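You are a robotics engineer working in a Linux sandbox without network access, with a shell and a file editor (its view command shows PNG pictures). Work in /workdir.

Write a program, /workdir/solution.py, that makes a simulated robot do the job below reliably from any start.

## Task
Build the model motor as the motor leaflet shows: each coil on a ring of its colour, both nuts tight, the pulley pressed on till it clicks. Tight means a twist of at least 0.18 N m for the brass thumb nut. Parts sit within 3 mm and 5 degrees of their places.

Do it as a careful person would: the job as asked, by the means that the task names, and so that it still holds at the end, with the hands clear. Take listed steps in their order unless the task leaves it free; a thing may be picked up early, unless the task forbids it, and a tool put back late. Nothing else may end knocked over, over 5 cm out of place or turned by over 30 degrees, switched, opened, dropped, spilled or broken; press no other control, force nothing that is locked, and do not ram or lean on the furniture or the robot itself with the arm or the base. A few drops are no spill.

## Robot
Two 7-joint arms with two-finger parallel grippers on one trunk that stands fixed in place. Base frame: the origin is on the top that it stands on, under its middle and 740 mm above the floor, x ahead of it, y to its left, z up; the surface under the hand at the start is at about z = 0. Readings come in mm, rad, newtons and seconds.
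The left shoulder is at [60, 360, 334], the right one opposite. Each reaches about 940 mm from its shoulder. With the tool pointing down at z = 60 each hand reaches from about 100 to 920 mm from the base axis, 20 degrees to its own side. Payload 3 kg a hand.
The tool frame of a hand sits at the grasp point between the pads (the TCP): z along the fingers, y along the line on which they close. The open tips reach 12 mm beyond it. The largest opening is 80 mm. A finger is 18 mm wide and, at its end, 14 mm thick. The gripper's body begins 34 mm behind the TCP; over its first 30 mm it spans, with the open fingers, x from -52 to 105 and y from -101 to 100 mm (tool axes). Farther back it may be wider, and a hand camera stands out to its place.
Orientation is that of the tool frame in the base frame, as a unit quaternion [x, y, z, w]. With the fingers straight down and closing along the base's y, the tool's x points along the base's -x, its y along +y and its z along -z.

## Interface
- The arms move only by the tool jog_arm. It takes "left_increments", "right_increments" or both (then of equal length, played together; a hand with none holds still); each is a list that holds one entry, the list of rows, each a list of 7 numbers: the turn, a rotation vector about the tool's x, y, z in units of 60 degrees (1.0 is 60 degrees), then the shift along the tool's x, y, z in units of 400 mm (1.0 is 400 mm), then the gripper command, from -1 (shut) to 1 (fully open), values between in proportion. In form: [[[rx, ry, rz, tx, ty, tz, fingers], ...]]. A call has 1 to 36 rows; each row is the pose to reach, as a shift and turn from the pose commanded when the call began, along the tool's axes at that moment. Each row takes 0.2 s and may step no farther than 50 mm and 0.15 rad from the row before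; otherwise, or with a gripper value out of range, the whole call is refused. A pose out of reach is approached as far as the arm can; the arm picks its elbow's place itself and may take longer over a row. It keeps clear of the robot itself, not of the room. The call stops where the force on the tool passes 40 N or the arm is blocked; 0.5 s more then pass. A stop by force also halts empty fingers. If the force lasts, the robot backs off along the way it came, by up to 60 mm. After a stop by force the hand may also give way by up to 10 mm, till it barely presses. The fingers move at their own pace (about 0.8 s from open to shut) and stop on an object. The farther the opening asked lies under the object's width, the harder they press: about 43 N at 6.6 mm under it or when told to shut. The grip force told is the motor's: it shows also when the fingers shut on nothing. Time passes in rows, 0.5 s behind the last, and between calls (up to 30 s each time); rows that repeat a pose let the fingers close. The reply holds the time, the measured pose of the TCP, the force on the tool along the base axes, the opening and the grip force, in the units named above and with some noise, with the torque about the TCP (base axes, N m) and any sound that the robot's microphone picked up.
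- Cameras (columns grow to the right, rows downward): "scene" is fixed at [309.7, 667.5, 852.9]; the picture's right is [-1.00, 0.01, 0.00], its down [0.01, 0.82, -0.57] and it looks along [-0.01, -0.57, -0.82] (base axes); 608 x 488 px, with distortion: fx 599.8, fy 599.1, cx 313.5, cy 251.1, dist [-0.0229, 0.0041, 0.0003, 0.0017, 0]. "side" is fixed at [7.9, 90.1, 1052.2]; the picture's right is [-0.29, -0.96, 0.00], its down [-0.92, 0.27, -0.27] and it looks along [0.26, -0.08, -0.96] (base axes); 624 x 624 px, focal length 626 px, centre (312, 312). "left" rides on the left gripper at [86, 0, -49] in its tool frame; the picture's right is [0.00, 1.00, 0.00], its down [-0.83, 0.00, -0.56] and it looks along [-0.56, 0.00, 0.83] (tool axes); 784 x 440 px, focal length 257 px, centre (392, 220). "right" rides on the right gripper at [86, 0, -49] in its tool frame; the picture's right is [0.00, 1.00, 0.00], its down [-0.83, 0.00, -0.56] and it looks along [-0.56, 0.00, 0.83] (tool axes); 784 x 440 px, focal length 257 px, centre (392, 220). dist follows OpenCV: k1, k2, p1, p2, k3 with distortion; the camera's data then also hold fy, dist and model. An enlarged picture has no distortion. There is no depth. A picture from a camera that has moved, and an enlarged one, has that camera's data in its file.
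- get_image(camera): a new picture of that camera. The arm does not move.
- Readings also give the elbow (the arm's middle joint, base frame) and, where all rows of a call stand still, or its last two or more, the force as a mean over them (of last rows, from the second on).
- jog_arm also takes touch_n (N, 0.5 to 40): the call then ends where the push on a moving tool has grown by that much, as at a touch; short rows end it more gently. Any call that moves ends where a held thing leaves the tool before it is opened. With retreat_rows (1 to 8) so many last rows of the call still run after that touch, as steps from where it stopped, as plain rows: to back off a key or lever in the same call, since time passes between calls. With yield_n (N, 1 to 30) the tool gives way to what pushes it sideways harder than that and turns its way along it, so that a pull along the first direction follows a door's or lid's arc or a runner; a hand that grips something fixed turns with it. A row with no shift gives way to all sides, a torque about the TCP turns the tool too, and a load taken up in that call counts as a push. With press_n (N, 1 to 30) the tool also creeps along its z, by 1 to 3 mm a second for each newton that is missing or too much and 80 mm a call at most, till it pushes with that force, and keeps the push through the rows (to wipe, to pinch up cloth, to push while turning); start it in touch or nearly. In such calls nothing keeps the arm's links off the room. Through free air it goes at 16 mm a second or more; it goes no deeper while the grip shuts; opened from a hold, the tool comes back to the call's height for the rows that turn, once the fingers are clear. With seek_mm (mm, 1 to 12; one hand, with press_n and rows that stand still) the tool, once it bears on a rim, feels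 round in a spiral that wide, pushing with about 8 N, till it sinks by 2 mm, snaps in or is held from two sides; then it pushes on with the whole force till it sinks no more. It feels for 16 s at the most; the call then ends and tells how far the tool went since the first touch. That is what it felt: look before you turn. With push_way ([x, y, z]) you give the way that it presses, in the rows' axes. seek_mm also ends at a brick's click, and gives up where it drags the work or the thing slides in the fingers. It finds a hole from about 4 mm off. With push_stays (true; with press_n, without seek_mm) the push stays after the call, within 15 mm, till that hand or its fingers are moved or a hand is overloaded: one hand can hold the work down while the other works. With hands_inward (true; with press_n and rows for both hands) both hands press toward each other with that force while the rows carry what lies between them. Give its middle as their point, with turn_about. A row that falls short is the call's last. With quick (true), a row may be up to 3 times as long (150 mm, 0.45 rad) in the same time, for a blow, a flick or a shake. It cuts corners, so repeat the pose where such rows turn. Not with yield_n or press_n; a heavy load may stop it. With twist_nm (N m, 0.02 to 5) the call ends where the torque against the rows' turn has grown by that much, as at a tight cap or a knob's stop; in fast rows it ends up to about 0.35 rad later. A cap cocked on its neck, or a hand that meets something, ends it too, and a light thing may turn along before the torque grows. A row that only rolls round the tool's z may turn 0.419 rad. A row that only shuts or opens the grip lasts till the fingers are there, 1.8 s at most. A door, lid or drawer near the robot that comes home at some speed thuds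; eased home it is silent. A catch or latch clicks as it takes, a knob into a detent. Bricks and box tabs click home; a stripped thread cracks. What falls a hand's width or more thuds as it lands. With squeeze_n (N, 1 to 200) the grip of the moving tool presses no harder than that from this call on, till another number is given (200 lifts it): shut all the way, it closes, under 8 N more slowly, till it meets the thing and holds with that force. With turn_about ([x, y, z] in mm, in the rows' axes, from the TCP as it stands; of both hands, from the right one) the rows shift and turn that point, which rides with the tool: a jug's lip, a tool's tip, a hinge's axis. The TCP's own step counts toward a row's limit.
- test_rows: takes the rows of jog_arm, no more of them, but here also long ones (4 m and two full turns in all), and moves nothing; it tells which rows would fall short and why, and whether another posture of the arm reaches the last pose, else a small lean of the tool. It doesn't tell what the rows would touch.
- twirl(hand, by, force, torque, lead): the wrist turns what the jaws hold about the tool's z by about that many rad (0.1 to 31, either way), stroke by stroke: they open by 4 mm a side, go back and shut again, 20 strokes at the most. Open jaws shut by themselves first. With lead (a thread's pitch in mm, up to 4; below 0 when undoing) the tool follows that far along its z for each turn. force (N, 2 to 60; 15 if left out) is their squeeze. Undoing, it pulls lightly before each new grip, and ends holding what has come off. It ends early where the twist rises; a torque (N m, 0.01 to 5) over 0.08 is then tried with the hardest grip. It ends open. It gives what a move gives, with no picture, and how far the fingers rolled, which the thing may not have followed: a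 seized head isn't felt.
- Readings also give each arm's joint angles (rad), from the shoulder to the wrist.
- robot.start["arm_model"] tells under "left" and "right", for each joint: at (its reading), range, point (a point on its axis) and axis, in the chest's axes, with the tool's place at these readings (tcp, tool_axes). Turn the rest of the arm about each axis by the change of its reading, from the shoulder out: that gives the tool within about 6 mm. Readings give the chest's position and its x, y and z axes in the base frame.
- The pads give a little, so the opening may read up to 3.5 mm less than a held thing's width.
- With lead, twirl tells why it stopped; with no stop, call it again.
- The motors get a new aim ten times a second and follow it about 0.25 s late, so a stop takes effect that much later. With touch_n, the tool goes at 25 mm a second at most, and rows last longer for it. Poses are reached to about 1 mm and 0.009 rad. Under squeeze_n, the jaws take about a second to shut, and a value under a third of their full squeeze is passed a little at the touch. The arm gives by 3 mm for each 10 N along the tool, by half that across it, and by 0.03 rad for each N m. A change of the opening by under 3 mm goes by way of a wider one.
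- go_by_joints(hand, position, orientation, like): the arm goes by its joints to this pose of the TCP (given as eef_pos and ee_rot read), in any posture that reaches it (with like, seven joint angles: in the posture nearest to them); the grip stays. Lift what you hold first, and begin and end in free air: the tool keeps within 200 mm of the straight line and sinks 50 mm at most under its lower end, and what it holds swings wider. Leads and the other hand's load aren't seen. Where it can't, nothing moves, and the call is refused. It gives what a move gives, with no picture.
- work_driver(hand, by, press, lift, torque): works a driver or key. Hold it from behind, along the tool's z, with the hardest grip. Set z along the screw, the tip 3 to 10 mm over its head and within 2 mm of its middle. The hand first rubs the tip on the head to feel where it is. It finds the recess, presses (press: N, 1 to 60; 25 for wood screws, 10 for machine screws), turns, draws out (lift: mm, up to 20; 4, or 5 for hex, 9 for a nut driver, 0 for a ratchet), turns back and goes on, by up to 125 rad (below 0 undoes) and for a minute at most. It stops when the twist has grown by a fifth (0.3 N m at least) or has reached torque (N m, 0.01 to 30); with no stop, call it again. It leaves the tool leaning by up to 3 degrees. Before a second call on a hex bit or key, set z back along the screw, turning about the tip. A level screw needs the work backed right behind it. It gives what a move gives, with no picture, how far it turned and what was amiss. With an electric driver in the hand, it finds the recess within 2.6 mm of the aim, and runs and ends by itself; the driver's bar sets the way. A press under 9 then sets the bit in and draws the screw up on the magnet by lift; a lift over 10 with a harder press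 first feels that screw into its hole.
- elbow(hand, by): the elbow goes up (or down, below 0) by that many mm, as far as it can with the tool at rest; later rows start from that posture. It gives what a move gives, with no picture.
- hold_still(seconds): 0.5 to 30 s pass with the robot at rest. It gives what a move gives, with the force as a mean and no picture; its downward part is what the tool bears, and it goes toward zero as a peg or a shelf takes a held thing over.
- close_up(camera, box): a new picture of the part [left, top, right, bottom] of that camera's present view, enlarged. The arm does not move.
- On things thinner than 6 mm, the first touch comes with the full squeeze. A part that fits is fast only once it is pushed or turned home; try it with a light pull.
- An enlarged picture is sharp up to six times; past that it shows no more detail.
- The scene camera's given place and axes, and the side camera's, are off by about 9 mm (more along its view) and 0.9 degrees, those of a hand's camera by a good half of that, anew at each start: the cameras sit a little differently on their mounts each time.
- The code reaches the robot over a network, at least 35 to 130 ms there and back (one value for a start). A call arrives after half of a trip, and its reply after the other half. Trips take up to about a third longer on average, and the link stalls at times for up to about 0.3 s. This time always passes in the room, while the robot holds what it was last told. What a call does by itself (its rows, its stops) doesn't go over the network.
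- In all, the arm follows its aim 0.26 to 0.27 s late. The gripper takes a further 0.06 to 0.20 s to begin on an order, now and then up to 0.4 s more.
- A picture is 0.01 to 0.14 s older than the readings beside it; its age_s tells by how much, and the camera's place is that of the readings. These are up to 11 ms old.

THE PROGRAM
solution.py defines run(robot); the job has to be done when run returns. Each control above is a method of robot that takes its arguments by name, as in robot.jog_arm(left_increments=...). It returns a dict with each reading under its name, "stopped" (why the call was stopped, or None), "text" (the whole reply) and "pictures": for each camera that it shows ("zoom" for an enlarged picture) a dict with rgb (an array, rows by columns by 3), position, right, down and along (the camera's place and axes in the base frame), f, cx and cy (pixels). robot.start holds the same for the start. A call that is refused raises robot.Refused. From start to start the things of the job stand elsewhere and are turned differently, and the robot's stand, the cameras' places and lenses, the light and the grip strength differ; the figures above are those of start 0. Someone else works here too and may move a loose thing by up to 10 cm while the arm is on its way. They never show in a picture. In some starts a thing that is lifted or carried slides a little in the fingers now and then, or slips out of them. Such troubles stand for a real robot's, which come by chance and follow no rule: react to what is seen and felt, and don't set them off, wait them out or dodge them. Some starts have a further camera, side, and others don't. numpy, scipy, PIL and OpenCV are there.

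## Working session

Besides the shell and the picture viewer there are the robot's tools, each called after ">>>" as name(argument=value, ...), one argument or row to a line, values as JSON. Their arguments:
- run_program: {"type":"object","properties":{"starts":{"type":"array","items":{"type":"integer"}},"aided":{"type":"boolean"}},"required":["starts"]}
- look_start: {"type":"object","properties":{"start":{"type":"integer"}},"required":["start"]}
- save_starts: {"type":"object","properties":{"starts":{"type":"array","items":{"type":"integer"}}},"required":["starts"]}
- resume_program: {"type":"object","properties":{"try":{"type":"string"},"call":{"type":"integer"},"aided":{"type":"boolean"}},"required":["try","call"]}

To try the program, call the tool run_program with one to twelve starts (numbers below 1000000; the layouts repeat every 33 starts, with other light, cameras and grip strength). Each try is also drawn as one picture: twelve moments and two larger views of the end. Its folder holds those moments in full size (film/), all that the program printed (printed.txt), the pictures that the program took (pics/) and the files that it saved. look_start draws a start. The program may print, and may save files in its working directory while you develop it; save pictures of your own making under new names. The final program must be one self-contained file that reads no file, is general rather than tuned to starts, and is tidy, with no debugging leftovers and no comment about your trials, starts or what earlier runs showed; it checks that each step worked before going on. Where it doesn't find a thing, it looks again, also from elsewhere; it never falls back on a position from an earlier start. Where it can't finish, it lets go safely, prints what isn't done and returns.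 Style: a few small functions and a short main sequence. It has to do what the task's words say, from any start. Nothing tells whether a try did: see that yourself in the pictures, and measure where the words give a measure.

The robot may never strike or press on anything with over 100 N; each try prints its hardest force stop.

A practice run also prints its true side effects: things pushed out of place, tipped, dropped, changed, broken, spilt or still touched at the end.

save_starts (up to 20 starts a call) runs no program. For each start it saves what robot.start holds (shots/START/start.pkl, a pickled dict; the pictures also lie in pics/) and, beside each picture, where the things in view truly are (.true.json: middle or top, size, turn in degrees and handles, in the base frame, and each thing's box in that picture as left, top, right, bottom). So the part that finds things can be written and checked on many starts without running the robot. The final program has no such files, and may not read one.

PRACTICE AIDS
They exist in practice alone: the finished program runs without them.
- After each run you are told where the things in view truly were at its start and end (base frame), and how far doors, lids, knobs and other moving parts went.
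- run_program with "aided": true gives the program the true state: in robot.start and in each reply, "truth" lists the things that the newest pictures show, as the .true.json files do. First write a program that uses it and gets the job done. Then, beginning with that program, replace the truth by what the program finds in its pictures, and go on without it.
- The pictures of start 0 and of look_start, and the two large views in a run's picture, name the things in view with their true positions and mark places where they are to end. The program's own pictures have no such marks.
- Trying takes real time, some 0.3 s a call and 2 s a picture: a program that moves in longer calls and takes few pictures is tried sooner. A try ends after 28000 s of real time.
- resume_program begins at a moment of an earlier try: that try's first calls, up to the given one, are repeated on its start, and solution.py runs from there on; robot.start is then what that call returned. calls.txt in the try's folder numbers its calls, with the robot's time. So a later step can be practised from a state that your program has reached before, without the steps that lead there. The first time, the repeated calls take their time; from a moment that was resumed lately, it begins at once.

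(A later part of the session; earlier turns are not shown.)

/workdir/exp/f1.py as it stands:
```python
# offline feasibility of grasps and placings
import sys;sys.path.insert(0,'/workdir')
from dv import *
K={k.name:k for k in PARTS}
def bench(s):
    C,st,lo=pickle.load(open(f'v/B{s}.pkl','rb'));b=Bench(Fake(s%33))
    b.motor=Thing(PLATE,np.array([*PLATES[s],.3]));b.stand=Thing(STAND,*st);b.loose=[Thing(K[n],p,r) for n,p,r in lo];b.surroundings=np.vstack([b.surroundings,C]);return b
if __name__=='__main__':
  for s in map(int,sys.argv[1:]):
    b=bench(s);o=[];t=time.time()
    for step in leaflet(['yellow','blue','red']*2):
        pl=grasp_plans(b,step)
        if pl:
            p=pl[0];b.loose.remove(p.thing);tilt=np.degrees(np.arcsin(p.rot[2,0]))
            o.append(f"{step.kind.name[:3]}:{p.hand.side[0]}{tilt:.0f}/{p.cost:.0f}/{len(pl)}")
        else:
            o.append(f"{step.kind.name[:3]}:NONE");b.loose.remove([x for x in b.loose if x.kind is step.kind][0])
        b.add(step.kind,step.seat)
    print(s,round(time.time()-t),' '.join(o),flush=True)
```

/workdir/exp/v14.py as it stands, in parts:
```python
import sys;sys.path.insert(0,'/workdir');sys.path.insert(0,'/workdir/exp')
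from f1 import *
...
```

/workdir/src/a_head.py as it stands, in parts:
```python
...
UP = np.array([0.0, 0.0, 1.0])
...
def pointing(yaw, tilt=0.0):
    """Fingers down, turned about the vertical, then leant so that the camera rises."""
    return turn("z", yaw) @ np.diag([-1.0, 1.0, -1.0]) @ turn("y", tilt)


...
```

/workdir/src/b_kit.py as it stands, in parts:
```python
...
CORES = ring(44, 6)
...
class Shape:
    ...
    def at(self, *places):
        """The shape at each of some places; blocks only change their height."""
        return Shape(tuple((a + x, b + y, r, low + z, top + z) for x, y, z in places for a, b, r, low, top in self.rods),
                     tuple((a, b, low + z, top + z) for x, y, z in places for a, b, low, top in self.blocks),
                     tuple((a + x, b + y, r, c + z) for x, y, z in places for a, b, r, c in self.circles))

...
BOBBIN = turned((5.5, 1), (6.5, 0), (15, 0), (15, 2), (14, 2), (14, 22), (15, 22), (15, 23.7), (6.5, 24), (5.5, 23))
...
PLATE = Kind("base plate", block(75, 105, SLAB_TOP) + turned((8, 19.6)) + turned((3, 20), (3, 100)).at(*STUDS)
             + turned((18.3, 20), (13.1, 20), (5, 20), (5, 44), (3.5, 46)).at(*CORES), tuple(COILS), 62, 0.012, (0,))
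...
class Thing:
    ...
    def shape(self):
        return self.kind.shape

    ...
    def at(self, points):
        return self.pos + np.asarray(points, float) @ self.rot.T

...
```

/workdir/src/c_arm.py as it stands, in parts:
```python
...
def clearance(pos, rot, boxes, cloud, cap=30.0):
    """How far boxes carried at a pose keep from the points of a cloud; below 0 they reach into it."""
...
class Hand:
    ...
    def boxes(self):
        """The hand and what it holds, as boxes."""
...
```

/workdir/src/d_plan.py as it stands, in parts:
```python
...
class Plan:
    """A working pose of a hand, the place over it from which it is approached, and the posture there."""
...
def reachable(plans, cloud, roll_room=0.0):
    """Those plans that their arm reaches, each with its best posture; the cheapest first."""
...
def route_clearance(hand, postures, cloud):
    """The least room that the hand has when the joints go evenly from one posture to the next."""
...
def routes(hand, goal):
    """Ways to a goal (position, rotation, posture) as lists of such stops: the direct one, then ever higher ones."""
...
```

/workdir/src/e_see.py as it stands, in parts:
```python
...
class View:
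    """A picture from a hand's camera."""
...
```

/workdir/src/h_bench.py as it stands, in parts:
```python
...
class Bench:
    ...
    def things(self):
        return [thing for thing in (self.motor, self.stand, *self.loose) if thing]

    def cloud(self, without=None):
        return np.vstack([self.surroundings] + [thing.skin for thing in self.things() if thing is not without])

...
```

>>> run_program(
  starts=[0,8],
)

```text
start 0: the program ran to its end; ended at 967 s after 725 calls; force stops 2, the hardest at 40 N; side effects: none; picture: runs/020_start0/film.png
truly, at the start (base frame, mm): red coil middle [493.0, 323.0, 12.0], turned -106.0 degrees; yellow coil middle [172.0, 171.0, 12.0], turned -48.0 degrees; blue coil middle [297.0, 331.0, 12.0], turned 114.0 degrees; red coil middle [259.0, 221.0, 12.0], turned -152.0 degrees; yellow coil middle [462.0, 393.0, 12.0], turned -53.0 degrees; blue coil middle [237.0, 322.0, 12.0], turned -76.0 degrees; spacer tube middle [251.0, -303.0, 50.0], turned -84.0 degrees; spacer tube middle [354.0, -155.0, 50.0], turned -84.0 degrees; bronze bush middle [460.0, -228.0, 9.0], turned 97.0 degrees; magnet rotor middle [342.0, -253.0, 56.0], turned -84.0 degrees; bearing bridge middle [435.0, 255.0, 5.0], turned -90.0 degrees; bronze bush middle [192.0, -99.0, 9.0], turned 90.0 degrees; brass thumb nut middle [197.0, 35.0, 8.0], turned -42.0 degrees; brass thumb nut middle [436.0, 1.0, 8.0], turned -90.0 degrees; belt pulley middle [251.0, 396.0, 8.0], turned 7.0 degrees; motor leaflet middle [595.0, 53.0, 133.0], turned -86.0 degrees
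truly, at the end (base frame, mm): red coil middle [293.0, 68.0, 32.0], turned -135.0 degrees; yellow coil middle [359.0, 30.0, 32.0], turned -135.0 degrees; blue coil middle [336.0, 68.0, 32.0], turned 99.0 degrees; red coil middle [337.0, -8.0, 32.0], turned 148.0 degrees; yellow coil middle [270.0, 29.0, 32.0], turned -109.0 degrees; blue coil middle [293.0, -8.0, 32.0], turned 150.0 degrees; spacer tube middle [251.0, -303.0, 50.0], turned -84.0 degrees; spacer tube middle [353.0, -155.0, 50.0], turned -84.0 degrees; bronze bush middle [314.0, 30.0, 21.0], turned 135.0 degrees; magnet rotor middle [563.0, -293.0, 36.0], turned -152.0 degrees; bearing bridge middle [435.0, 255.0, 5.0], turned -90.0 degrees; bronze bush middle [192.0, -99.0, 9.0], turned 90.0 degrees; brass thumb nut middle [197.0, 35.0, 8.0], turned -42.0 degrees; brass thumb nut middle [436.0, 1.0, 8.0], turned -90.0 degrees; belt pulley middle [251.0, 396.0, 8.0], turned 7.0 degrees; blue knurled nut middle [175.0, -754.0, 91.0], turned -90.0 degrees
blue coil: it slipped out of the fingers
rotor: it slipped out of the fingers
rotor: it is no longer where it was
rotor: no hand gets at it
rotor: no hand gets at it
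rotor: the hand met something on its way
rotor: the hand met something on its way
rotor: the hand met something on its way
rotor: it is no longer where it was
Stopped: the rotor could not be put on. Not on the motor: rotor, bridge, pulley, nut, spacer, bush, nut, spacer.

start 8: the program ran to its end; ended at 1158 s after 792 calls; force stops 0; side effects: none; picture: runs/020_start8/film.png
truly, at the start (base frame, mm): red coil middle [444.0, 104.0, 12.0], turned -152.0 degrees; yellow coil middle [453.0, 156.0, 12.0], turned -178.0 degrees; blue coil middle [173.0, 119.0, 12.0], turned -96.0 degrees; red coil middle [106.0, 218.0, 12.0], turned 180.0 degrees; yellow coil middle [274.0, 194.0, 12.0], turned 72.0 degrees; blue coil middle [96.0, 155.0, 12.0], turned -51.0 degrees; spacer tube middle [253.0, -341.0, 50.0], turned -65.0 degrees; spacer tube middle [304.0, -168.0, 50.0], turned -65.0 degrees; bronze bush middle [183.0, -26.0, 9.0], turned 136.0 degrees; magnet rotor middle [324.0, -264.0, 56.0], turned -65.0 degrees; bearing bridge middle [414.0, 318.0, 5.0], turned -93.0 degrees; bronze bush middle [148.0, -98.0, 9.0], turned -94.0 degrees; brass thumb nut middle [228.0, 332.0, 8.0], turned 107.0 degrees; brass thumb nut middle [249.0, 260.0, 8.0], turned -10.0 degrees; belt pulley middle [572.0, 250.0, 8.0], turned -147.0 degrees; motor leaflet middle [598.0, -72.0, 133.0], turned -93.0 degrees
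truly, at the end (base frame, mm): red coil middle [292.0, 69.0, 32.0], turned -76.0 degrees; yellow coil middle [358.0, 32.0, 32.0], turned -148.0 degrees; blue coil middle [336.0, 70.0, 32.0], turned 176.0 degrees; red coil middle [336.0, -7.0, 32.0], turned -105.0 degrees; yellow coil middle [270.0, 31.0, 32.0], turned 42.0 degrees; blue coil middle [293.0, -7.0, 32.0], turned 39.0 degrees; spacer tube middle [315.0, -54.0, 50.0], turned -96.0 degrees; spacer tube middle [313.0, 117.0, 50.0], turned -36.0 degrees; bronze bush middle [314.0, 32.0, 91.0], turned 166.0 degrees; magnet rotor middle [315.0, 32.0, 66.0], turned -4.0 degrees; bearing bridge middle [315.0, 31.0, 85.0], turned -90.0 degrees; brass thumb nut middle [228.0, 332.0, 8.0], turned 107.0 degrees; brass thumb nut middle [314.0, 117.0, 97.0], turned -19.0 degrees; belt pulley middle [572.0, 250.0, 8.0], turned -147.0 degrees; blue knurled nut middle [175.0, -754.0, 91.0], turned -90.0 degrees; blue knurled nut middle [175.0, -846.0, 91.0], turned -90.0 degrees
blue coil: the fingers did not close on it
nut: no hand gets at it
nut: no hand gets at it
nut: no hand gets at it
nut: no hand gets at it
nut: no hand gets at it
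nut: no hand gets at it
nut: no hand gets at it
nut: no hand gets at it
Stopped: the nut could not be put on. Not on the motor: pulley, nut.
```

```bash
cd /workdir && grep -v '^  #' runs/020_start0/log.txt | sed 's/np.float64//g;s/array//g' | cut -c1-150 | head -90
```

```text
===== bush 104
   close look bush [(([ 0.8,  0.3, -0. ]), 0, (0.69))]
   in hand [-0.9  0.4  0.5] [ 0.2 -0.2  0. ] 0.6 at [-0.3  0.4 21.3]
   motor [315.9  29.8  -0. ] [ 0.3 -0.2 -0.1] 0.08 0.75
   depth [-0.5  0.5 -0.3]
   sits [-0.5  0.4 -0.7] 0.4 0.75
===== red coil 124
   close look red coil [(([-0.3,  0.1, -0. ]), 0, (0.87))]
   in hand [-1.2  0.4  0.6] [-0.2 -3.1 -0. ] 0.56 at [-1.9  0.3 25.8]
   motor [315.5  30.2  -0. ] [-0.4  0.4  0. ] -0.08 0.71
   depth [ 0.4 -0.1 -0.9]
   sits [ 0.4 -0.  -0.9] 2.0 0.76
===== red coil 146
   close look red coil [(([-0.3,  0.3, -0. ]), 0, (0.87))]
   in hand [-1.1 -0.2  1. ] [ 0.1  1.  -0. ] 0.66 at [-0.7 -0.2 25.4]
   motor [315.2  30.2   0. ] [-0.3  0.   0. ] 0.02 0.71
   depth [-0.3  0.6 -1. ]
   sits [ 0.8 -0.1 -1. ] 1.5 0.74
===== yellow coil 168
   close look yellow coil [(([-0.1,  0.9, -0. ]), 0, (0.85))]
   in hand [-1.8 -0.2  1. ] [ 0.1 -2.2  0. ] 0.63 at [-2.1 -0.2 24.4]
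   motor [315.2  30.2   0. ] [-0. -0.  0.] -0.06 0.74
   depth [ 0.5  0.3 -1. ]
   sits [-0.2 -0.  -1.1] 1.7 0.76
===== yellow coil 190
   close look yellow coil [(([-0. ,  1.3, -0. ]), 0, (0.89))]
   in hand [0.8 0.1 1. ] [-0.2 -0.4 -0. ] 0.49 at [ 0.6  0.1 25.3]
   motor [315.7  29.6  -0.1] [ 0.5 -0.6 -0.2] 0.0 0.73
   depth [ 0.2  0.9 -0.6]
   sits [-0.4 -0.4 -0.5] 0.4 0.79
===== blue coil 211
   close look blue coil [(([-0.7,  0.2, -0. ]), 0, (0.82))]
TROUBLE it slipped out of the fingers
   close look blue coil [(([-0.3, -0.1, -0. ]), 0, (0.86))]
   in hand [-1.9 -0.1  0.6] [-0.1 -0.7 -0. ] 0.73 at [-8.2 -0.1 26.4]
   motor [315.1  30.   -0.1] [-0.4 -0.4  0. ] -0.03 0.73
   depth [ 0.3 -0.2 -0.9]
   sits [ 0.2  0.1 -1.4] 0.6 0.82
===== blue coil 289
   close look blue coil [(([-0.3,  0.3, -0. ]), 0, (0.77))]
   in hand [-1.4 -0.1  1.2] [ 0.1  2.4 -0. ] 0.45 at [11.2 -0.1 25.6]
   motor [315.4  30.4  -0.1] [ 0.3  0.4 -0. ] 0.02 0.67
   depth [ 0.3 -0.4 23.9]
   SEEK depth [ 2.7 -1.1 -0.2]
   sits [ 0.1 -0.4 -0. ] 0.6 0.69
===== rotor 314
   close look rotor [(([ 0.7, -0. ,  0.5]), 0, (0.73))]
TROUBLE it slipped out of the fingers
   close look rotor [(([-0.4, -0.5,  0.7]), 50, (0.49))]
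   in hand [-2.3 -0.1 -0.2] [-0.  -1.7 -0. ] 0.16 at [-49.1  -0.3  69.7]
   motor [314.7  29.6  -0.1] [-1.  -0.8  0. ] -0.06 0.71
   depth [ 0.6  1.9 10.9]
   SEEK depth [1.6 3.8 8.1]
   SEEK depth [0.1 3.2 7.9]
   in hand [-1.   0.2 -1.1] [-0.3 -1.  -0.2] 0.13 at [-47.8   0.1  68.8]
   motor [314.7  29.6  -0.1] [-0. -0.  0.] -0.09 0.71
   depth [ 0.7  1.2 12.2]
   SEEK depth [1.7 3.1 7.5]
   SEEK depth [0.3 2.7 7.4]
   in hand [-0.7  0.2 -0.7] [-0.3 -0.8 -0.2] 0.16 at [-47.5   0.1  69.2]
   motor [314.5  29.6  -0. ] [-0.1 -0.1  0. ] -0.08 0.72
   depth [ 0.3  0.9 12.9]
   SEEK depth [1.4 2.3 7.6]
   SEEK depth [1.4 4.5 6.4]
   close look rotor [(([ 0.5, -0.5,  0.5]), 1, (0.0))]
TROUBLE it is no longer where it was
TROUBLE no hand gets at it
TROUBLE no hand gets at it
TROUBLE the hand met something on its way
TROUBLE the hand met something on its way
TROUBLE the hand met something on its way
   close look rotor [(([-0.2, -0.7,  0.7]), 51, (0.44))]
TROUBLE it is no longer where it was
cpu 243.52534164
```

```bash
cd /workdir && grep -v '^  #' runs/020_start8/log.txt | sed 's/np.float64//g;s/array//g' | cut -c1-150 | head -120
```

```text
===== bush 101
   close look bush [(([-0.4,  0.1, -0. ]), 0, (0.79))]
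   in hand [-0.3 -0.3  0.2] [-0.2 -0.3 -0. ] 0.7 at [-0.2 -0.3 21.7]
   motor [314.5  29.7  -0.1] [ 0.7 -0.1  0. ] -0.06 0.76
   depth [ 0.1  0.5 -0.5]
   sits [ 0.3  0.1 -0.7] 0.4 0.79
===== red coil 121
   close look red coil [(([ 0.3, -0.1, -0. ]), 0, (0.9))]
   in hand [-0.3 -0.9  0.8] [ 0.2  0.9 -0. ] 0.65 at [-0.7 -0.9 26.1]
   motor [314.3  29.1  -0. ] [-0.2 -0.6  0. ] -0.04 0.71
   depth [ 0.4 -0.2 -0.8]
   sits [ 0.6  0.3 -1.1] 0.9 0.79
===== red coil 139
   close look red coil [(([ 0.5, -0.2, -0. ]), 0, (0.86))]
   in hand [-0.1  0.1 -0.1] [ 0.  -1.4 -0. ] 0.56 at [ 5.3  0.1 25.8]
   motor [314.4  29.9  -0.1] [ 0.1  0.8 -0. ] 0.02 0.68
   depth [ 0.8 -0.4  0.1]
   sits [-0.2  0.  -0.4] 1.5 0.77
===== yellow coil 161
   close look yellow coil [(([ 0.9,  0.8, -0. ]), 0, (0.87))]
   in hand [-1.3 -0.4  0.9] [-0.1 -1.4 -0. ] 0.69 at [-2.2 -0.4 25.4]
   motor [314.5  30.   -0.2] [ 0.1  0.1 -0.1] -0.05 0.69
   depth [-0.1 -0.  -0.7]
   sits [ 0.1 -0.1 -0.9] 0.9 0.8
===== yellow coil 179
   close look yellow coil [(([ 1.1,  0.5, -0. ]), 0, (0.86))]
   in hand [-1.7  0.2  0.6] [-0.1 -1.9 -0. ] 0.64 at [-2.2  0.2 23.3]
   motor [314.6  30.3  -0.2] [ 0.1  0.2 -0. ] 0.01 0.66
   depth [ 0.7 -0.2 -0.3]
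   sits [ 0.  -0.4 -0.7] 1.5 0.78
===== blue coil 201
   close look blue coil [(([ 1.1,  0.2, -0. ]), 0, (0.9))]
   in hand [-1.2 -0.4  1. ] [-0.  -0.7 -0. ] 0.72 at [-6.4 -0.4 26.9]
   motor [314.5  29.8  -0.2] [-0.1 -0.5  0. ] -0.02 0.75
   depth [ 0.6  0.1 -1.2]
   sits [ 0.3  0.3 -0.8] 0.8 0.8
===== blue coil 221
   close look blue coil [(([ 1.5,  0.4, -0. ]), 0, (0.9))]
TROUBLE the fingers did not close on it
   close look blue coil [(([ 1.3,  0.5, -0. ]), 0, (0.85))]
   in hand [-2.  -0.2  0.8] [ 0.3 -1.4  0. ] 0.65 at [-2.6 -0.2 24.6]
   motor [314.5  30.2  -0.1] [0.7 0.4 0. ] 0.01 0.7
   depth [-0.8 -0.2 23.3]
   SEEK depth [-0.9  0.7 -0.7]
   sits [-0.1  0.5 -1. ] 0.5 0.82
===== rotor 294
   close look rotor [(([-0.8,  0.5,  1.5]), 0, (0.79))]
   in hand [-0.2 -0.7 -0.3] [ 0.  -0.3  0. ] 0.69 at [ 0.7 -0.7 85. ]
   motor [313.8  29.6  -0.1] [-0.6 -0.6  0. ] -0.0 0.72
   depth [-0.   0.5 -0.6]
   sits [ 0.  -0.3 -0.4] 0.2 0.75
===== spacer 317
   close look spacer [(([-0.1,  0.2, -0. ]), 0, (0.69))]
   in hand [-1.  -0.6  0.8] [ 0.1 -1.   0. ] 0.63 at [-1.5 -0.6 53.2]
   motor [313.8  28.9  -0.1] [-0.  -0.7 -0. ] 0.16 0.71
   depth [ 0.2  1.3 21.5]
   SEEK depth [-0.2  2.2 -0.8]
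   sits [ 0.4 -1.  -1.3] 2.7 0.54
===== spacer 338
   close look spacer [(([-1.3,  0.4, -0. ]), 0, (0.67))]
   in hand [ 0.3  0.9 -0. ] [-0.5 -0.1  0.3] 0.57 at [24.7  0.9 45.2]
   motor [313.   32.3  -0.1] [-0.8  3.4  0. ] 0.08 0.67
   depth [ 0.3 -0.4  0.5]
   sits [-0.3 -0.6 -0.7] 0.3 0.63
===== bridge 357
   close look bridge [(([ 0.4, -0.4, -0. ]), 0, (0.83))]
   in hand [ 1.2 -0.6 -0.3] [ 0.1 -0.4 -0.1] 0.79 at [ 0.6 -0.6 13.9]
   motor [313.8  30.6  -0.1] [ 0.7 -1.7 -0. ] 0.17 0.9
   depth [1.  0.9 0.5]
   sits [0.8 0.3 0.3] 0.5 0.81
===== bush 378
   close look bush [(([-0.8,  0. , -0. ]), 0, (0.78))]
   in hand [-0.5 -0.7  0.3] [-0.2  0.   0. ] 0.69 at [-0.9 -0.7 21.1]
   motor [314.1  30.6  -0.1] [ 0.3 -0.  -0. ] 0.12 0.77
   depth [ 0.2 -0.5 -0.5]
   sits [-0.  -0.2  0.3] 0.3 0.82
===== nut 398
   close look nut [(([1. , 0.4, 0. ]), 0, (0.74))]
   in hand [ 0.5 -0.1 -0.2] [ 0.   0.2 -0. ] 0.55 at [ 1.4 -0.1 16. ]
   motor [314.4  31.6  -0.2] [ 0.3  1.  -0.1] 0.28 0.73
   depth [0.2 0.6 6.5]
   depth [1.5 0.4 2.9]
   depth [ 0.9  0.8 -0.2]
   depth [1.3 0.3 0.3]
   sits [ 0.2  0.2 -0.3] 1.7 0.71
===== nut 419
TROUBLE no hand gets at it
TROUBLE no hand gets at it
TROUBLE no hand gets at it
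TROUBLE no hand gets at it
TROUBLE no hand gets at it
TROUBLE no hand gets at it
TROUBLE no hand gets at it
TROUBLE no hand gets at it
cpu 221.644771105
```

```bash
cd /workdir && awk '/===== rotor/{f=1} f' runs/020_start0/log.txt | grep -v 'get_image\|close_up\|test_rows' | cut -c1-230 | head -24; echo ...; awk '/===== nut 419/{f=1} f' runs/020_start8/log.txt | cut -c1-260 | head -12; awk '/===== blue coil 221/{f=1} f' runs/020_start8/log.txt | cut -c1-200 | head -16
```

```text
===== rotor 314
  #315 t432.4 jog_arm l [0. 0. 0.]  -> [149.8, 750.0, 380.0] F[-0.6, -0.2, -0.1] T0.01 w17.9 g0.0  
  #316 t437.4 go_by_joints l   -> [341.6, -252.7, 199.8] F[0.6, -0.8, 0.0] T0.0 w17.9 g0.0 dq 0.04 
  #317 t438.3 go_by_joints l   -> [342.8, -252.4, 177.6] F[-0.1, 0.0, -0.5] T-0.03 w17.9 g0.1 dq 0.04 
  #319 t440.9 jog_arm l [ 0.  0. 50.] {'touch_n': 8} -> [341.9, -251.6, 126.9] F[0.4, 0.4, 0.1] T0.03 w17.9 g0.1  
   close look rotor [(array([ 0.7, -0. ,  0.5]), 0, np.float64(0.73))]
  #321 t441.8 go_by_joints l   -> [343.0, -252.8, 113.0] F[-0.2, 1.2, 0.3] T0.01 w17.9 g0.2 dq 0.03 
  #322 t443.4 jog_arm l [ 0.  0. 25.] {'touch_n': 8} -> [341.8, -252.6, 87.5] F[0.6, 0.1, -0.8] T0.0 w17.9 g0.0  
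  #323 t444.4 jog_arm l [0. 0. 0.]  -> [341.8, -252.5, 87.4] F[-0.9, -0.2, -0.3] T0.0 w7.6 g43.1  
  #324 t445.9 jog_arm l [  0.   0. -90.]  -> [341.6, -252.4, 177.5] F[0.7, 0.0, -2.6] T0.0 w7.6 g43.3  
  #325 t447.5 go_by_joints l   -> [341.6, -252.6, 199.9] F[-0.5, -0.5, -1.7] T0.0 w7.6 g43.3 dq 0.00 
  #325 go_by_joints left REFUSED it found no way there; nothing moved [315.  31. 200.] [0.91, -0.17, 0.01, 2.65, 0.0, 0.67, 0.12]
  #325 go_by_joints left REFUSED it found no way there; nothing moved [315.  30. 200.] [0.94, -0.17, -0.03, 2.65, 0.0, 0.67, 1.17]
  #325 go_by_joints left REFUSED it found no way there; nothing moved [316.  31. 200.] [0.94, -0.17, -0.03, 2.65, -0.02, 0.67, -0.91]
  #326 t453.8 go_by_joints l   -> [318.8, 22.1, 202.3] F[0.1, -1.1, 0.2] T-0.03 w0.0 g33.4 dq 0.09 ['stopped (left hand): the held thing left the tool; the commanded pose is now the measured one']
TROUBLE it slipped out of the fingers
  #327 t454.8 jog_arm r [0. 0. 0.]  -> [291.2, -7.4, 92.7] F[-1.0, 0.3, 0.4] T0.0 w45.2 g0.2  
  #328 t455.6 jog_arm r [-41.3  -0.  -65.8]  -> [291.0, -7.1, 105.6] F[-0.4, -0.6, -0.8] T0.0 w45.2 g0.0  ['right hand out of reach, approached as far as the arm can: row 1 (row 1: the arm would meet the other arm; short by 6.0 mm
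  #329 t458.9 go_by_joints l   -> [299.7, -23.0, 391.6] F[-0.6, 0.0, 0.4] T-0.02 w0.0 g33.3 dq 0.18 
  #333 t461.5 go_by_joints l   -> [380.0, 75.3, 391.3] F[-0.2, -0.1, -0.4] T-0.01 w0.0 g33.4 dq 0.05 
  #337 t463.8 go_by_joints l   -> [259.9, 176.0, 391.1] F[0.2, 0.2, 0.1] T-0.02 w0.0 g33.5 dq 0.03 
  #341 t465.9 go_by_joints l   -> [339.8, 275.6, 391.3] F[-0.1, -0.6, -0.3] T0.01 w0.0 g33.0 dq 0.01 
  #345 t467.9 go_by_joints l   -> [410.0, 375.9, 391.1] F[-0.5, -0.1, 0.3] T-0.01 w0.0 g33.1 dq 0.00 
  #349 t471.4 go_by_joints l   -> [149.8, 749.4, 379.7] F[-0.5, -0.7, 0.1] T-0.01 w0.0 g33.2 dq 0.00 
...
===== nut 419
  #420 t736.0 go_by_joints r   -> [150.1, -750.3, 380.6] F[-0.6, 0.6, 0.2] T-0.01 w39.6 g0.1 dq 0.01 
  #421 t737.1 jog_arm l [0. 0. 0.]  -> [150.0, 749.7, 380.3] F[-0.3, 0.7, -0.4] T0.01 w36.4 g0.0  
  #421 go_by_joints left REFUSED it found no way there; nothing moved [226. 332. 107.] [1.36, -0.16, -1.0, 2.93, 2.7, -0.33, 0.26]
  #421 go_by_joints left REFUSED it found no way there; nothing moved [226. 332. 107.] [1.49, -0.23, -1.07, 2.96, 2.53, -0.35, -2.92]
  #422 t738.7 jog_arm r [0. 0. 0.]  -> [150.3, -750.1, 380.1] F[-0.3, -0.7, 0.0] T0.03 w35.6 g0.1  
  #422 go_by_joints right REFUSED it found no way there; nothing moved [228. 331. 260.] [0.61, 0.67, 0.78, 1.59, 0.08, 0.93, -1.42]
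  #422 go_by_joints right REFUSED it found no way there; nothing moved [228. 333. 200.] [1.19, 1.04, 0.09, 0.78, 0.27, 1.72, -2.42]
  #422 go_by_joints right REFUSED it found no way there; nothing moved [228. 331. 260.] [0.74, 0.71, 0.64, 1.43, 0.14, 1.14, -1.68]
  #423 t747.8 go_by_joints r   -> [228.0, 332.5, 260.2] F[-0.3, -0.8, -0.3] T-0.01 w35.6 g0.1 dq 0.02 
  #423 go_by_joints right REFUSED it found no way there; nothing moved [228. 332. 110.] [0.85, 0.97, 0.53, 1.31, 0.06, 1.13, -1.96]
  #423 go_by_joints right REFUSED it found no way there; nothing moved [228. 332. 110.] [0.98, 1.03, 0.41, 1.1, 0.09, 1.34, -2.19]
===== blue coil 221
  #222 t291.1 jog_arm r [0. 0. 0.]  -> [339.0, 68.1, 92.1] F[-0.5, 0.4, 0.4] T-0.01 w39.5 g0.1  
  #223 t292.2 go_by_joints r   -> [338.9, 67.6, 149.8] F[0.4, 0.5, 0.2] T0.02 w39.5 g0.0 dq 0.01 
  #224 t295.0 go_by_joints r   -> [94.0, 155.1, 150.1] F[-0.2, -0.1, -0.2] T-0.02 w39.5 g0.1 dq 0.05 
  #225 t295.9 go_by_joints r   -> [94.4, 154.6, 113.2] F[0.0, 0.1, -0.1] T0.03 w39.5 g0.1 dq 0.06 
  #226 test_rows r  ['every row is in reach']
  #227 t298.7 jog_arm r [ 0.  0. 50.] {'touch_n': 8} -> [93.5, 155.5, 62.5] F[0.8, -0.4, -0.7] T-0.01 w39.5 g0.1  
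  #228 close_up r {'box': [268, 180, 516, 319]} 
   close look blue coil [(array([ 1.5,  0.4, -0. ]), 0, np.float64(0.9))]
  #229 t299.9 go_by_joints r   -> [95.9, 155.5, 48.6] F[0.3, 0.5, 0.8] T0.0 w39.5 g0.0 dq 0.04 
  #230 t301.5 jog_arm r [ 0.  0. 25.] {'touch_n': 8} -> [95.3, 155.4, 24.1] F[0.8, 0.8, -0.8] T0.03 w39.5 g0.1  
  #231 t302.7 jog_arm r [0. 0. 0.]  -> [95.3, 155.3, 24.0] F[-0.9, 0.2, -0.1] T0.0 w0.0 g33.7  
TROUBLE the fingers did not close on it
  #232 t303.7 jog_arm r [0. 0. 0.]  -> [95.3, 155.3, 24.0] F[-0.2, -0.3, -0.8] T-0.01 w10.1 g0.1  
  #233 t306.0 jog_arm r [   0.    0. -146.]  -> [94.0, 154.9, 169.9] F[0.3, -0.7, 0.4] T-0.01 w10.1 g0.0  
  #234 t311.1 go_by_joints r   -> [149.8, -749.8, 380.3] F[-0.1, -1.1, 0.7] T0.02 w10.1 g0.0 dq 0.01 
```

View /workdir/runs/020_start0/film.png

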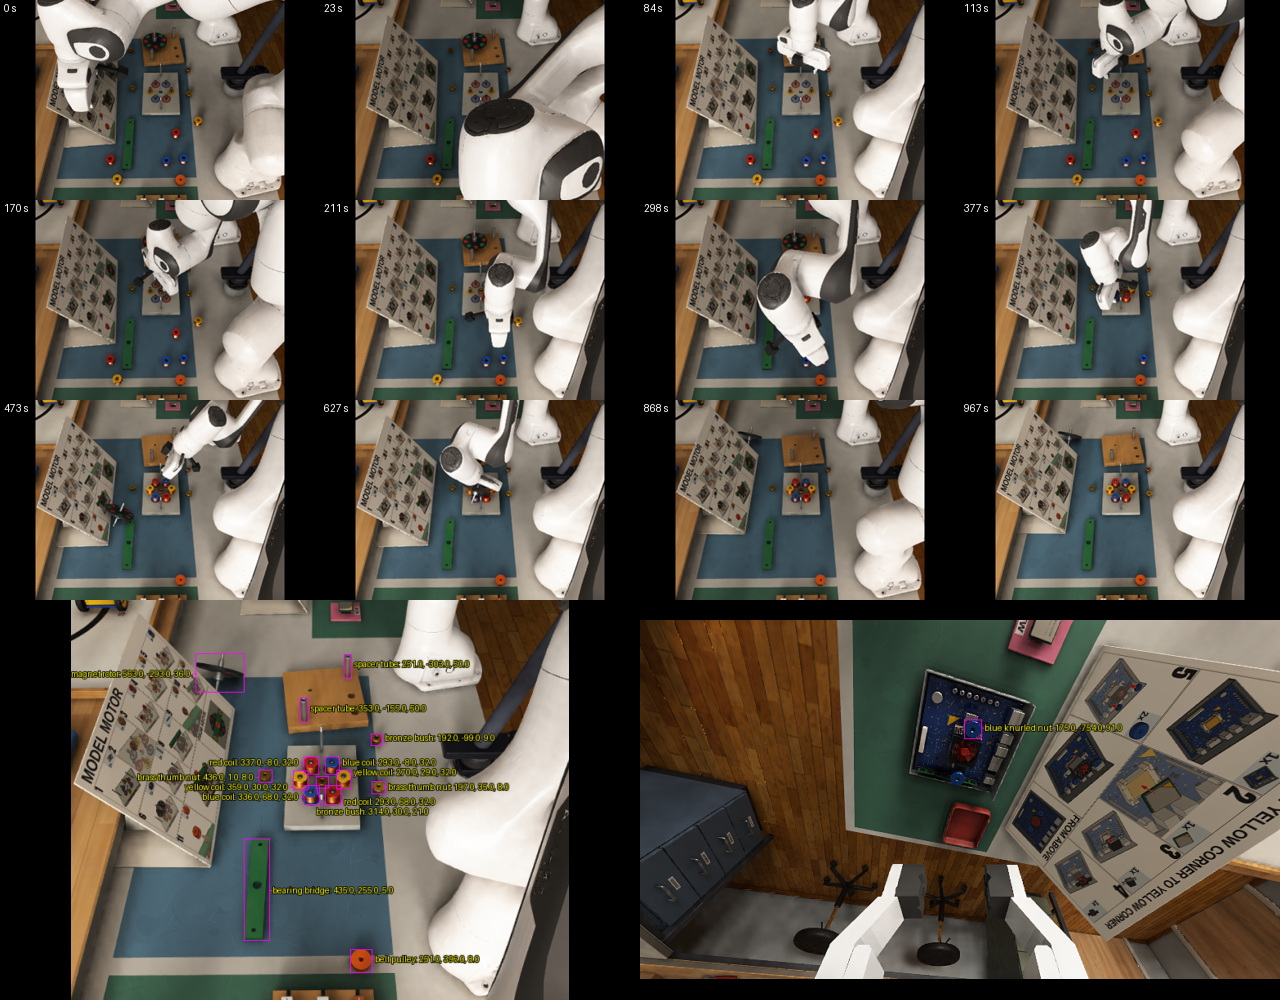

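```bash
cd /workdir && cat >> src/dev.py <<'E'
import pickle as _pickle
_DUMPS = []
def dump(tag, views, **things):
    def plain(x):
        return [plain(y) for y in x] if isinstance(x, (list, tuple)) else (x.kind.name, x.pos, x.rot, x.score, (x.shape.rods, x.shape.blocks, x.shape.circles))
    _DUMPS.append((tag, [dict(call=v.call, place=v.place, tool=v.tool, width=v.width, mount=v.hand.mount.copy(), white=v.hand.white, side=v.hand.side) for v in views], {k: plain(t) for k, t in things.items()}))
    _pickle.dump(_DUMPS, open("dumps.pkl", "wb"))
_init = View.__init__
def _spy_init(self, picture, hand):
    _init(self, picture, hand); self.call = picture.get("call"); self.width = hand.width
View.__init__ = _spy_init
E
grep -n -B1 'in hand' runs/020_start8/log.txt | grep close_up | cut -c1-60 | tr '\n' ' '; ls runs/020_start8/pics | sed -n 100,112p; grep -c . runs/020_start8/calls.txt; sed -n 120,135p runs/020_start8/calls.txt | cut -c1-100
```

```text
117-  #115 close_up l {'box': [278, 252, 506, 379]}  141-  #133 close_up l {'box': [264, 243, 520, 387]}  169-  #155 close_up r {'box': [263, 235, 521, 380]}  193-  #173 close_up r {'box': [263, 245, 521, 389]}  221-  #195 close_up r {'box': [261, 247, 523, 394]}  247-  #215 close_up r {'box': [266, 244, 518, 386]}  327-  #287 close_up r {'box': [262, 246, 522, 391]}  358-  #311 close_up l {'box': [90, 101, 694, 440]}  384-  #331 close_up l {'box': [201, 189, 583, 403]}  415-  #351 close_up l {'box': [185, 170, 599, 402]}  442-  #372 close_up l {'box': [0, 0, 784, 440]}  468-  #392 close_up l {'box': [278, 254, 506, 382]}  493-  #411 close_up r {'box': [269, 254, 515, 392]}  130_zoom.png
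131_left.json
131_left.png
136_zoom.json
136_zoom.png
142_zoom.json
142_zoom.png
150_zoom.json
150_zoom.png
151_left.json
151_left.png
157_zoom.json
157_zoom.png
732
120 150.2 s jog_arm
121 150.3 s close_up
122 155.6 s jog_arm
123 159.3 s go_by_joints
124 159.4 s test_rows
125 162.1 s jog_arm
126 162.2 s close_up
127 163.4 s go_by_joints
128 165.0 s jog_arm
129 166.2 s jog_arm
130 167.8 s jog_arm
131 171.0 s go_by_joints
132 171.1 s test_rows
133 171.2 s close_up
134 171.3 s get_image
135 172.4 s go_by_joints
```

```bash
cd /workdir && grep -B4 -m1 'TROUBLE it slipped' runs/020_start0/log.txt | cut -c1-220; grep -B8 '===== rotor' runs/020_start0/log.txt | cut -c1-220; grep -c REFUSED runs/020_start0/log.txt;  grep  REFUSED runs/020_start0/log.txt | head -30 | cut -c1-150 | sed 's/it found no way there; nothing moved//'
```

```text
  #222 t307.7 jog_arm r [0. 0. 0.]  -> [297.6, 329.7, 25.9] F[0.3, 0.0, 0.1] T0.0 w29.1 g43.1  
  #223 t309.3 jog_arm r [-23.3   0.  -86.9]  -> [297.2, 329.4, 115.4] F[-0.1, -0.3, -0.7] T-0.01 w29.1 g43.7  
  #224 t310.4 go_by_joints r   -> [297.3, 328.7, 149.1] F[-0.2, -0.5, 0.0] T0.0 w29.1 g42.7 dq 0.00 
  #225 t312.8 go_by_joints r   -> [338.8, 67.4, 149.9] F[0.4, 0.1, -0.6] T-0.07 w0.1 g31.1 dq 0.04 ['heard: thud', 'stopped (right hand): the held thing left the tool; the commanded pose is now the measured one']
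TROUBLE it slipped out of the fingers
  #310 t408.3 jog_arm r [19.3 -0.1 30.4] {'touch_n': 6} -> [289.6, -7.0, 71.4] F[0.3, -0.2, 0.1] T-0.03 w28.5 g43.2  ['stopped in row 3 (right hand): TOUCH']
   depth [ 0.3 -0.4 23.9]
  #311 t425.4 jog_arm r [0. 0. 0.] {'press_n': 12, 'seek_mm': 3, 'push_way': [0.5350354286354623, 0.0014487620488376762, 0.8448283797277368]} -> [292.0, -7.7, 47.3] F[-0.2, -0.9, 1.3] T0.0 w28.5 g43.0  ['the right tool w
   SEEK depth [ 2.7 -1.1 -0.2]
  #312 t426.4 jog_arm r [0. 0. 0.]  -> [292.1, -7.7, 47.2] F[0.5, 0.5, 0.2] T0.01 w35.5 g0.0  
  #313 t427.4 jog_arm r [-23.9  -0.  -38.1]  -> [291.0, -7.6, 92.6] F[-0.4, 0.1, 0.1] T-0.02 w35.5 g0.1  
  #314 close_up r {'box': [260, 122, 526, 271]} 
   sits [ 0.1 -0.4 -0. ] 0.6 0.69
===== rotor 314
21
  #215 go_by_joints right REFUSED  [299. 331. 116.] [1.16, 0.98, 0.07, 1.08, 0.11, 1.29, -2.51]
  #215 go_by_joints right REFUSED  [299. 331. 116.] [1.19, 0.98, 0.02, 1.08, 0.15, 1.29, 0.62]
  #215 go_by_joints right REFUSED  [299. 330. 116.] [1.19, 0.84, -0.0, 1.36, 0.31, 1.0, -1.87]
  #215 go_by_joints right REFUSED  [299. 331. 116.] [1.21, 0.89, -0.04, 1.26, 0.3, 1.11, 1.03]
  #215 go_by_joints right REFUSED  [298. 331. 114.] [1.26, 0.82, -0.03, 1.4, 0.03, 0.92, -1.92]
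  #215 go_by_joints right REFUSED  [297. 330. 116.] [1.34, 0.76, -0.08, 1.56, -0.26, 0.71, -1.93]
  #291 go_by_joints right REFUSED  [238. 322. 150.] [0.95, 0.67, 0.38, 1.68, 0.0, 0.71, -1.12]
  #291 go_by_joints right REFUSED  [238. 322. 116.] [1.27, 0.75, -0.01, 1.53, 0.34, 0.9, -1.83]
  #291 go_by_joints right REFUSED  [238. 322. 116.] [1.24, 0.82, 0.04, 1.38, 0.22, 1.1, -2.25]
  #291 go_by_joints right REFUSED  [238. 322. 116.] [1.36, 0.75, -0.11, 1.53, 0.43, 0.92, 1.26]
  #291 go_by_joints right REFUSED  [239. 323. 117.] [1.2, 1.07, 0.04, 0.91, 0.3, 1.57, 0.64]
  #291 go_by_joints right REFUSED  [239. 323. 117.] [1.19, 0.96, 0.02, 1.14, 0.4, 1.39, 0.8]
  #291 go_by_joints right REFUSED  [239. 322. 117.] [1.22, 0.79, -0.02, 1.48, 0.63, 1.04, 1.09]
  #291 go_by_joints right REFUSED  [238. 322. 116.] [1.62, 0.74, -0.41, 1.64, 0.72, 0.8, 1.6]
  #291 go_by_joints right REFUSED  [239. 322. 117.] [1.2, 0.86, 0.0, 1.32, 0.52, 1.21, 0.95]
  #291 go_by_joints right REFUSED  [239. 322. 117.] [1.26, 0.72, -0.04, 1.61, 0.75, 0.86, 1.24]
  #291 go_by_joints right REFUSED  [239. 321. 117.] [1.32, 0.68, -0.07, 1.71, 0.87, 0.69, 1.38]
  #291 go_by_joints right REFUSED  [238. 321. 117.] [1.41, 0.66, -0.14, 1.78, 0.99, 0.53, 1.54]
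  #325 go_by_joints left REFUSED  [315.  31. 200.] [0.91, -0.17, 0.01, 2.65, 0.0, 0.67, 0.12]
  #325 go_by_joints left REFUSED  [315.  30. 200.] [0.94, -0.17, -0.03, 2.65, 0.0, 0.67, 1.17]
  #325 go_by_joints left REFUSED  [316.  31. 200.] [0.94, -0.17, -0.03, 2.65, -0.02, 0.67, -0.91]
```

```bash
cd /workdir && cat > exp/t1.py <<'E'
import sys;sys.path.insert(0,'/workdir');sys.path.insert(0,'/workdir/exp')
from f1 import *
b=bench(34);h=b.hands[1]
for c in CORES: b.motor=replace(b.motor,kind=replace(PLATE,shape=b.motor.shape+BOBBIN.at(c+20*UP)))
for yaw in (60,240):
    r=pointing(yaw,-32);p=np.array([291,-7.6,92.6]);pl=reachable([Plan(h,p,r,p)],b.surroundings)
    if not pl: continue
    h.pos,h.rot,h.q,h.width=p,r,pl[0].q,35.
    pos=np.array([150.,-750,380]);plan=reachable([Plan(h,pos,pointing(-75),pos)],b.surroundings)[0];cloud=b.cloud()
    print(yaw,h.q,plan.q,[clearance(p,r,h.boxes(),cloud) for p,r in((h.pos,h.rot),(plan.over,plan.rot))])
    for stops in routes(h,(plan.over,plan.rot,plan.q)): print(len(stops),route_clearance(h,[h.q]+[s[2] for s in stops],cloud))
E
python3 exp/t1.py
```

```text
60 [-0.62 -0.68  1.91  2.66  2.28  0.51 -1.74] [-1.3  -0.49 -0.04  2.44 -0.02  1.19 -0.02] [np.float64(8.13331480068337), np.float64(30.0)]
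1 28.101685491426487
2 20.44700758016529
2 25.313465582659042
2 22.939051636194918
2 24.268735491408354
3 28.169886443642806
240 [ 0.79  0.37  0.21  2.24 -0.11  1.1  -3.11] [-1.3  -0.49 -0.04  2.44 -0.02  1.19 -0.02] [np.float64(15.663250295801998), np.float64(30.0)]
1 8.714687987014818
2 17.521784785311073
2 22.242648099870436
2 25.25481393718946
2 27.172667769571667
3 28.474215889487205
```

```bash
cd /workdir && grep -n -- '-> \[1[45][0-9].[0-9], -7[45]' runs/020_start0/log.txt | cut -c1-100; sed -n '/#349 /,/#362 /p' runs/020_start0/log.txt | grep -v 'close_up\|get_im' | cut -c1-140; grep '#30[3-7] ' runs/020_start0/log.txt | cut -c1-170
```

```text
3:  #3 t6.0 go_by_joints r   -> [149.3, -749.7, 379.7] F[1.3, -0.2, -1.0] T0.0 w80.0 g0.0 dq 0.00 
91:  #91 t93.7 go_by_joints r   -> [149.7, -750.0, 379.8] F[-0.1, -0.5, 0.1] T0.01 w80.0 g0.0 dq 0.0
161:  #148 t200.9 jog_arm r [0. 0. 0.]  -> [149.7, -749.9, 379.8] F[1.2, 0.5, -0.4] T0.01 w39.9 g0.0
216:  #191 t258.8 go_by_joints r   -> [149.5, -749.6, 380.0] F[-0.3, 0.4, -0.2] T-0.01 w35.2 g0.0 dq
245:  #214 t292.1 jog_arm r [0. 0. 0.]  -> [150.2, -749.8, 379.9] F[0.1, -0.4, 0.2] T0.0 w40.3 g0.1 
267:  #228 t319.8 go_by_joints r   -> [149.9, -750.0, 379.8] F[0.0, 0.1, 0.3] T0.0 w10.0 g0.0 dq 0.0
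503:  #416 t644.5 go_by_joints r   -> [150.0, -749.5, 380.5] F[0.5, -0.2, 0.0] T0.03 w28.4 g0.1 dq 0
542:  #454 t683.8 go_by_joints r   -> [150.2, -750.3, 380.1] F[0.8, -0.4, 0.0] T0.0 w28.4 g0.2 dq 0.
589:  #500 t726.8 go_by_joints r   -> [149.2, -749.8, 379.7] F[-0.8, -0.1, 1.2] T-0.01 w28.4 g0.1 dq
631:  #542 t781.3 go_by_joints r   -> [149.7, -750.0, 380.5] F[-0.6, 0.0, 0.1] T-0.04 w28.4 g0.0 dq 
637:  #548 t796.7 jog_arm r [0. 0. 0.]  -> [150.1, -749.6, 380.1] F[0.1, 0.8, -0.5] T-0.02 w18.3 g0.
644:  #554 t810.0 go_by_joints r   -> [149.6, -749.7, 380.7] F[0.2, -0.5, -0.5] T0.0 w28.5 g0.1 dq 0
684:  #594 t853.1 go_by_joints r   -> [149.8, -749.7, 380.0] F[0.1, -0.3, 0.6] T0.02 w18.3 g0.1 dq 0
745:  #653 t916.6 go_by_joints r   -> [150.0, -749.7, 380.3] F[-0.2, 0.3, -0.5] T-0.07 w28.4 g0.1 dq
798:  #704 t967.0 go_by_joints r   -> [149.6, -749.9, 380.0] F[-0.2, 0.3, -0.2] T-0.01 w28.6 g0.0 dq
  #349 t471.4 go_by_joints l   -> [149.8, 749.4, 379.7] F[-0.5, -0.7, 0.1] T-0.01 w0.0 g33.2 dq 0.00 
  #350 t472.6 go_by_joints r   -> [291.2, -8.0, 149.6] F[0.2, 1.2, -0.5] T0.01 w45.2 g0.0 dq 0.03 
  #351 t476.2 go_by_joints r   -> [300.1, 23.4, 391.1] F[0.1, 0.6, 0.1] T0.0 w45.2 g0.1 dq 0.05 
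  #352 test_rows r  ['every row is in reach']
  #355 t477.7 go_by_joints r   -> [380.2, -76.4, 391.2] F[-0.5, -0.1, -0.6] T0.03 w45.2 g0.0 dq 0.03 
  #356 test_rows r  ['every row is in reach']
  #359 t479.5 go_by_joints r   -> [259.5, -176.5, 390.8] F[-0.1, 0.8, -0.1] T0.01 w45.2 g0.0 dq 0.02 
  #360 test_rows r  ['every row is in reach']
  #303 t402.4 go_by_joints r   -> [224.1, 104.3, 106.3] F[2.5, -0.9, -0.3] T0.07 w28.5 g43.4 dq 0.05 
  #304 t404.2 go_by_joints r   -> [255.8, 37.7, 100.3] F[-0.5, 0.9, -1.0] T0.01 w28.5 g42.9 dq 0.10 
  #305 t405.8 go_by_joints r   -> [292.0, -7.8, 95.2] F[0.3, 0.0, -0.6] T-0.01 w28.5 g43.1 dq 0.02 
  #306 test_rows r  ['every row is in reach']
  #307 close_up r {'box': [259, 227, 525, 376]} 
```

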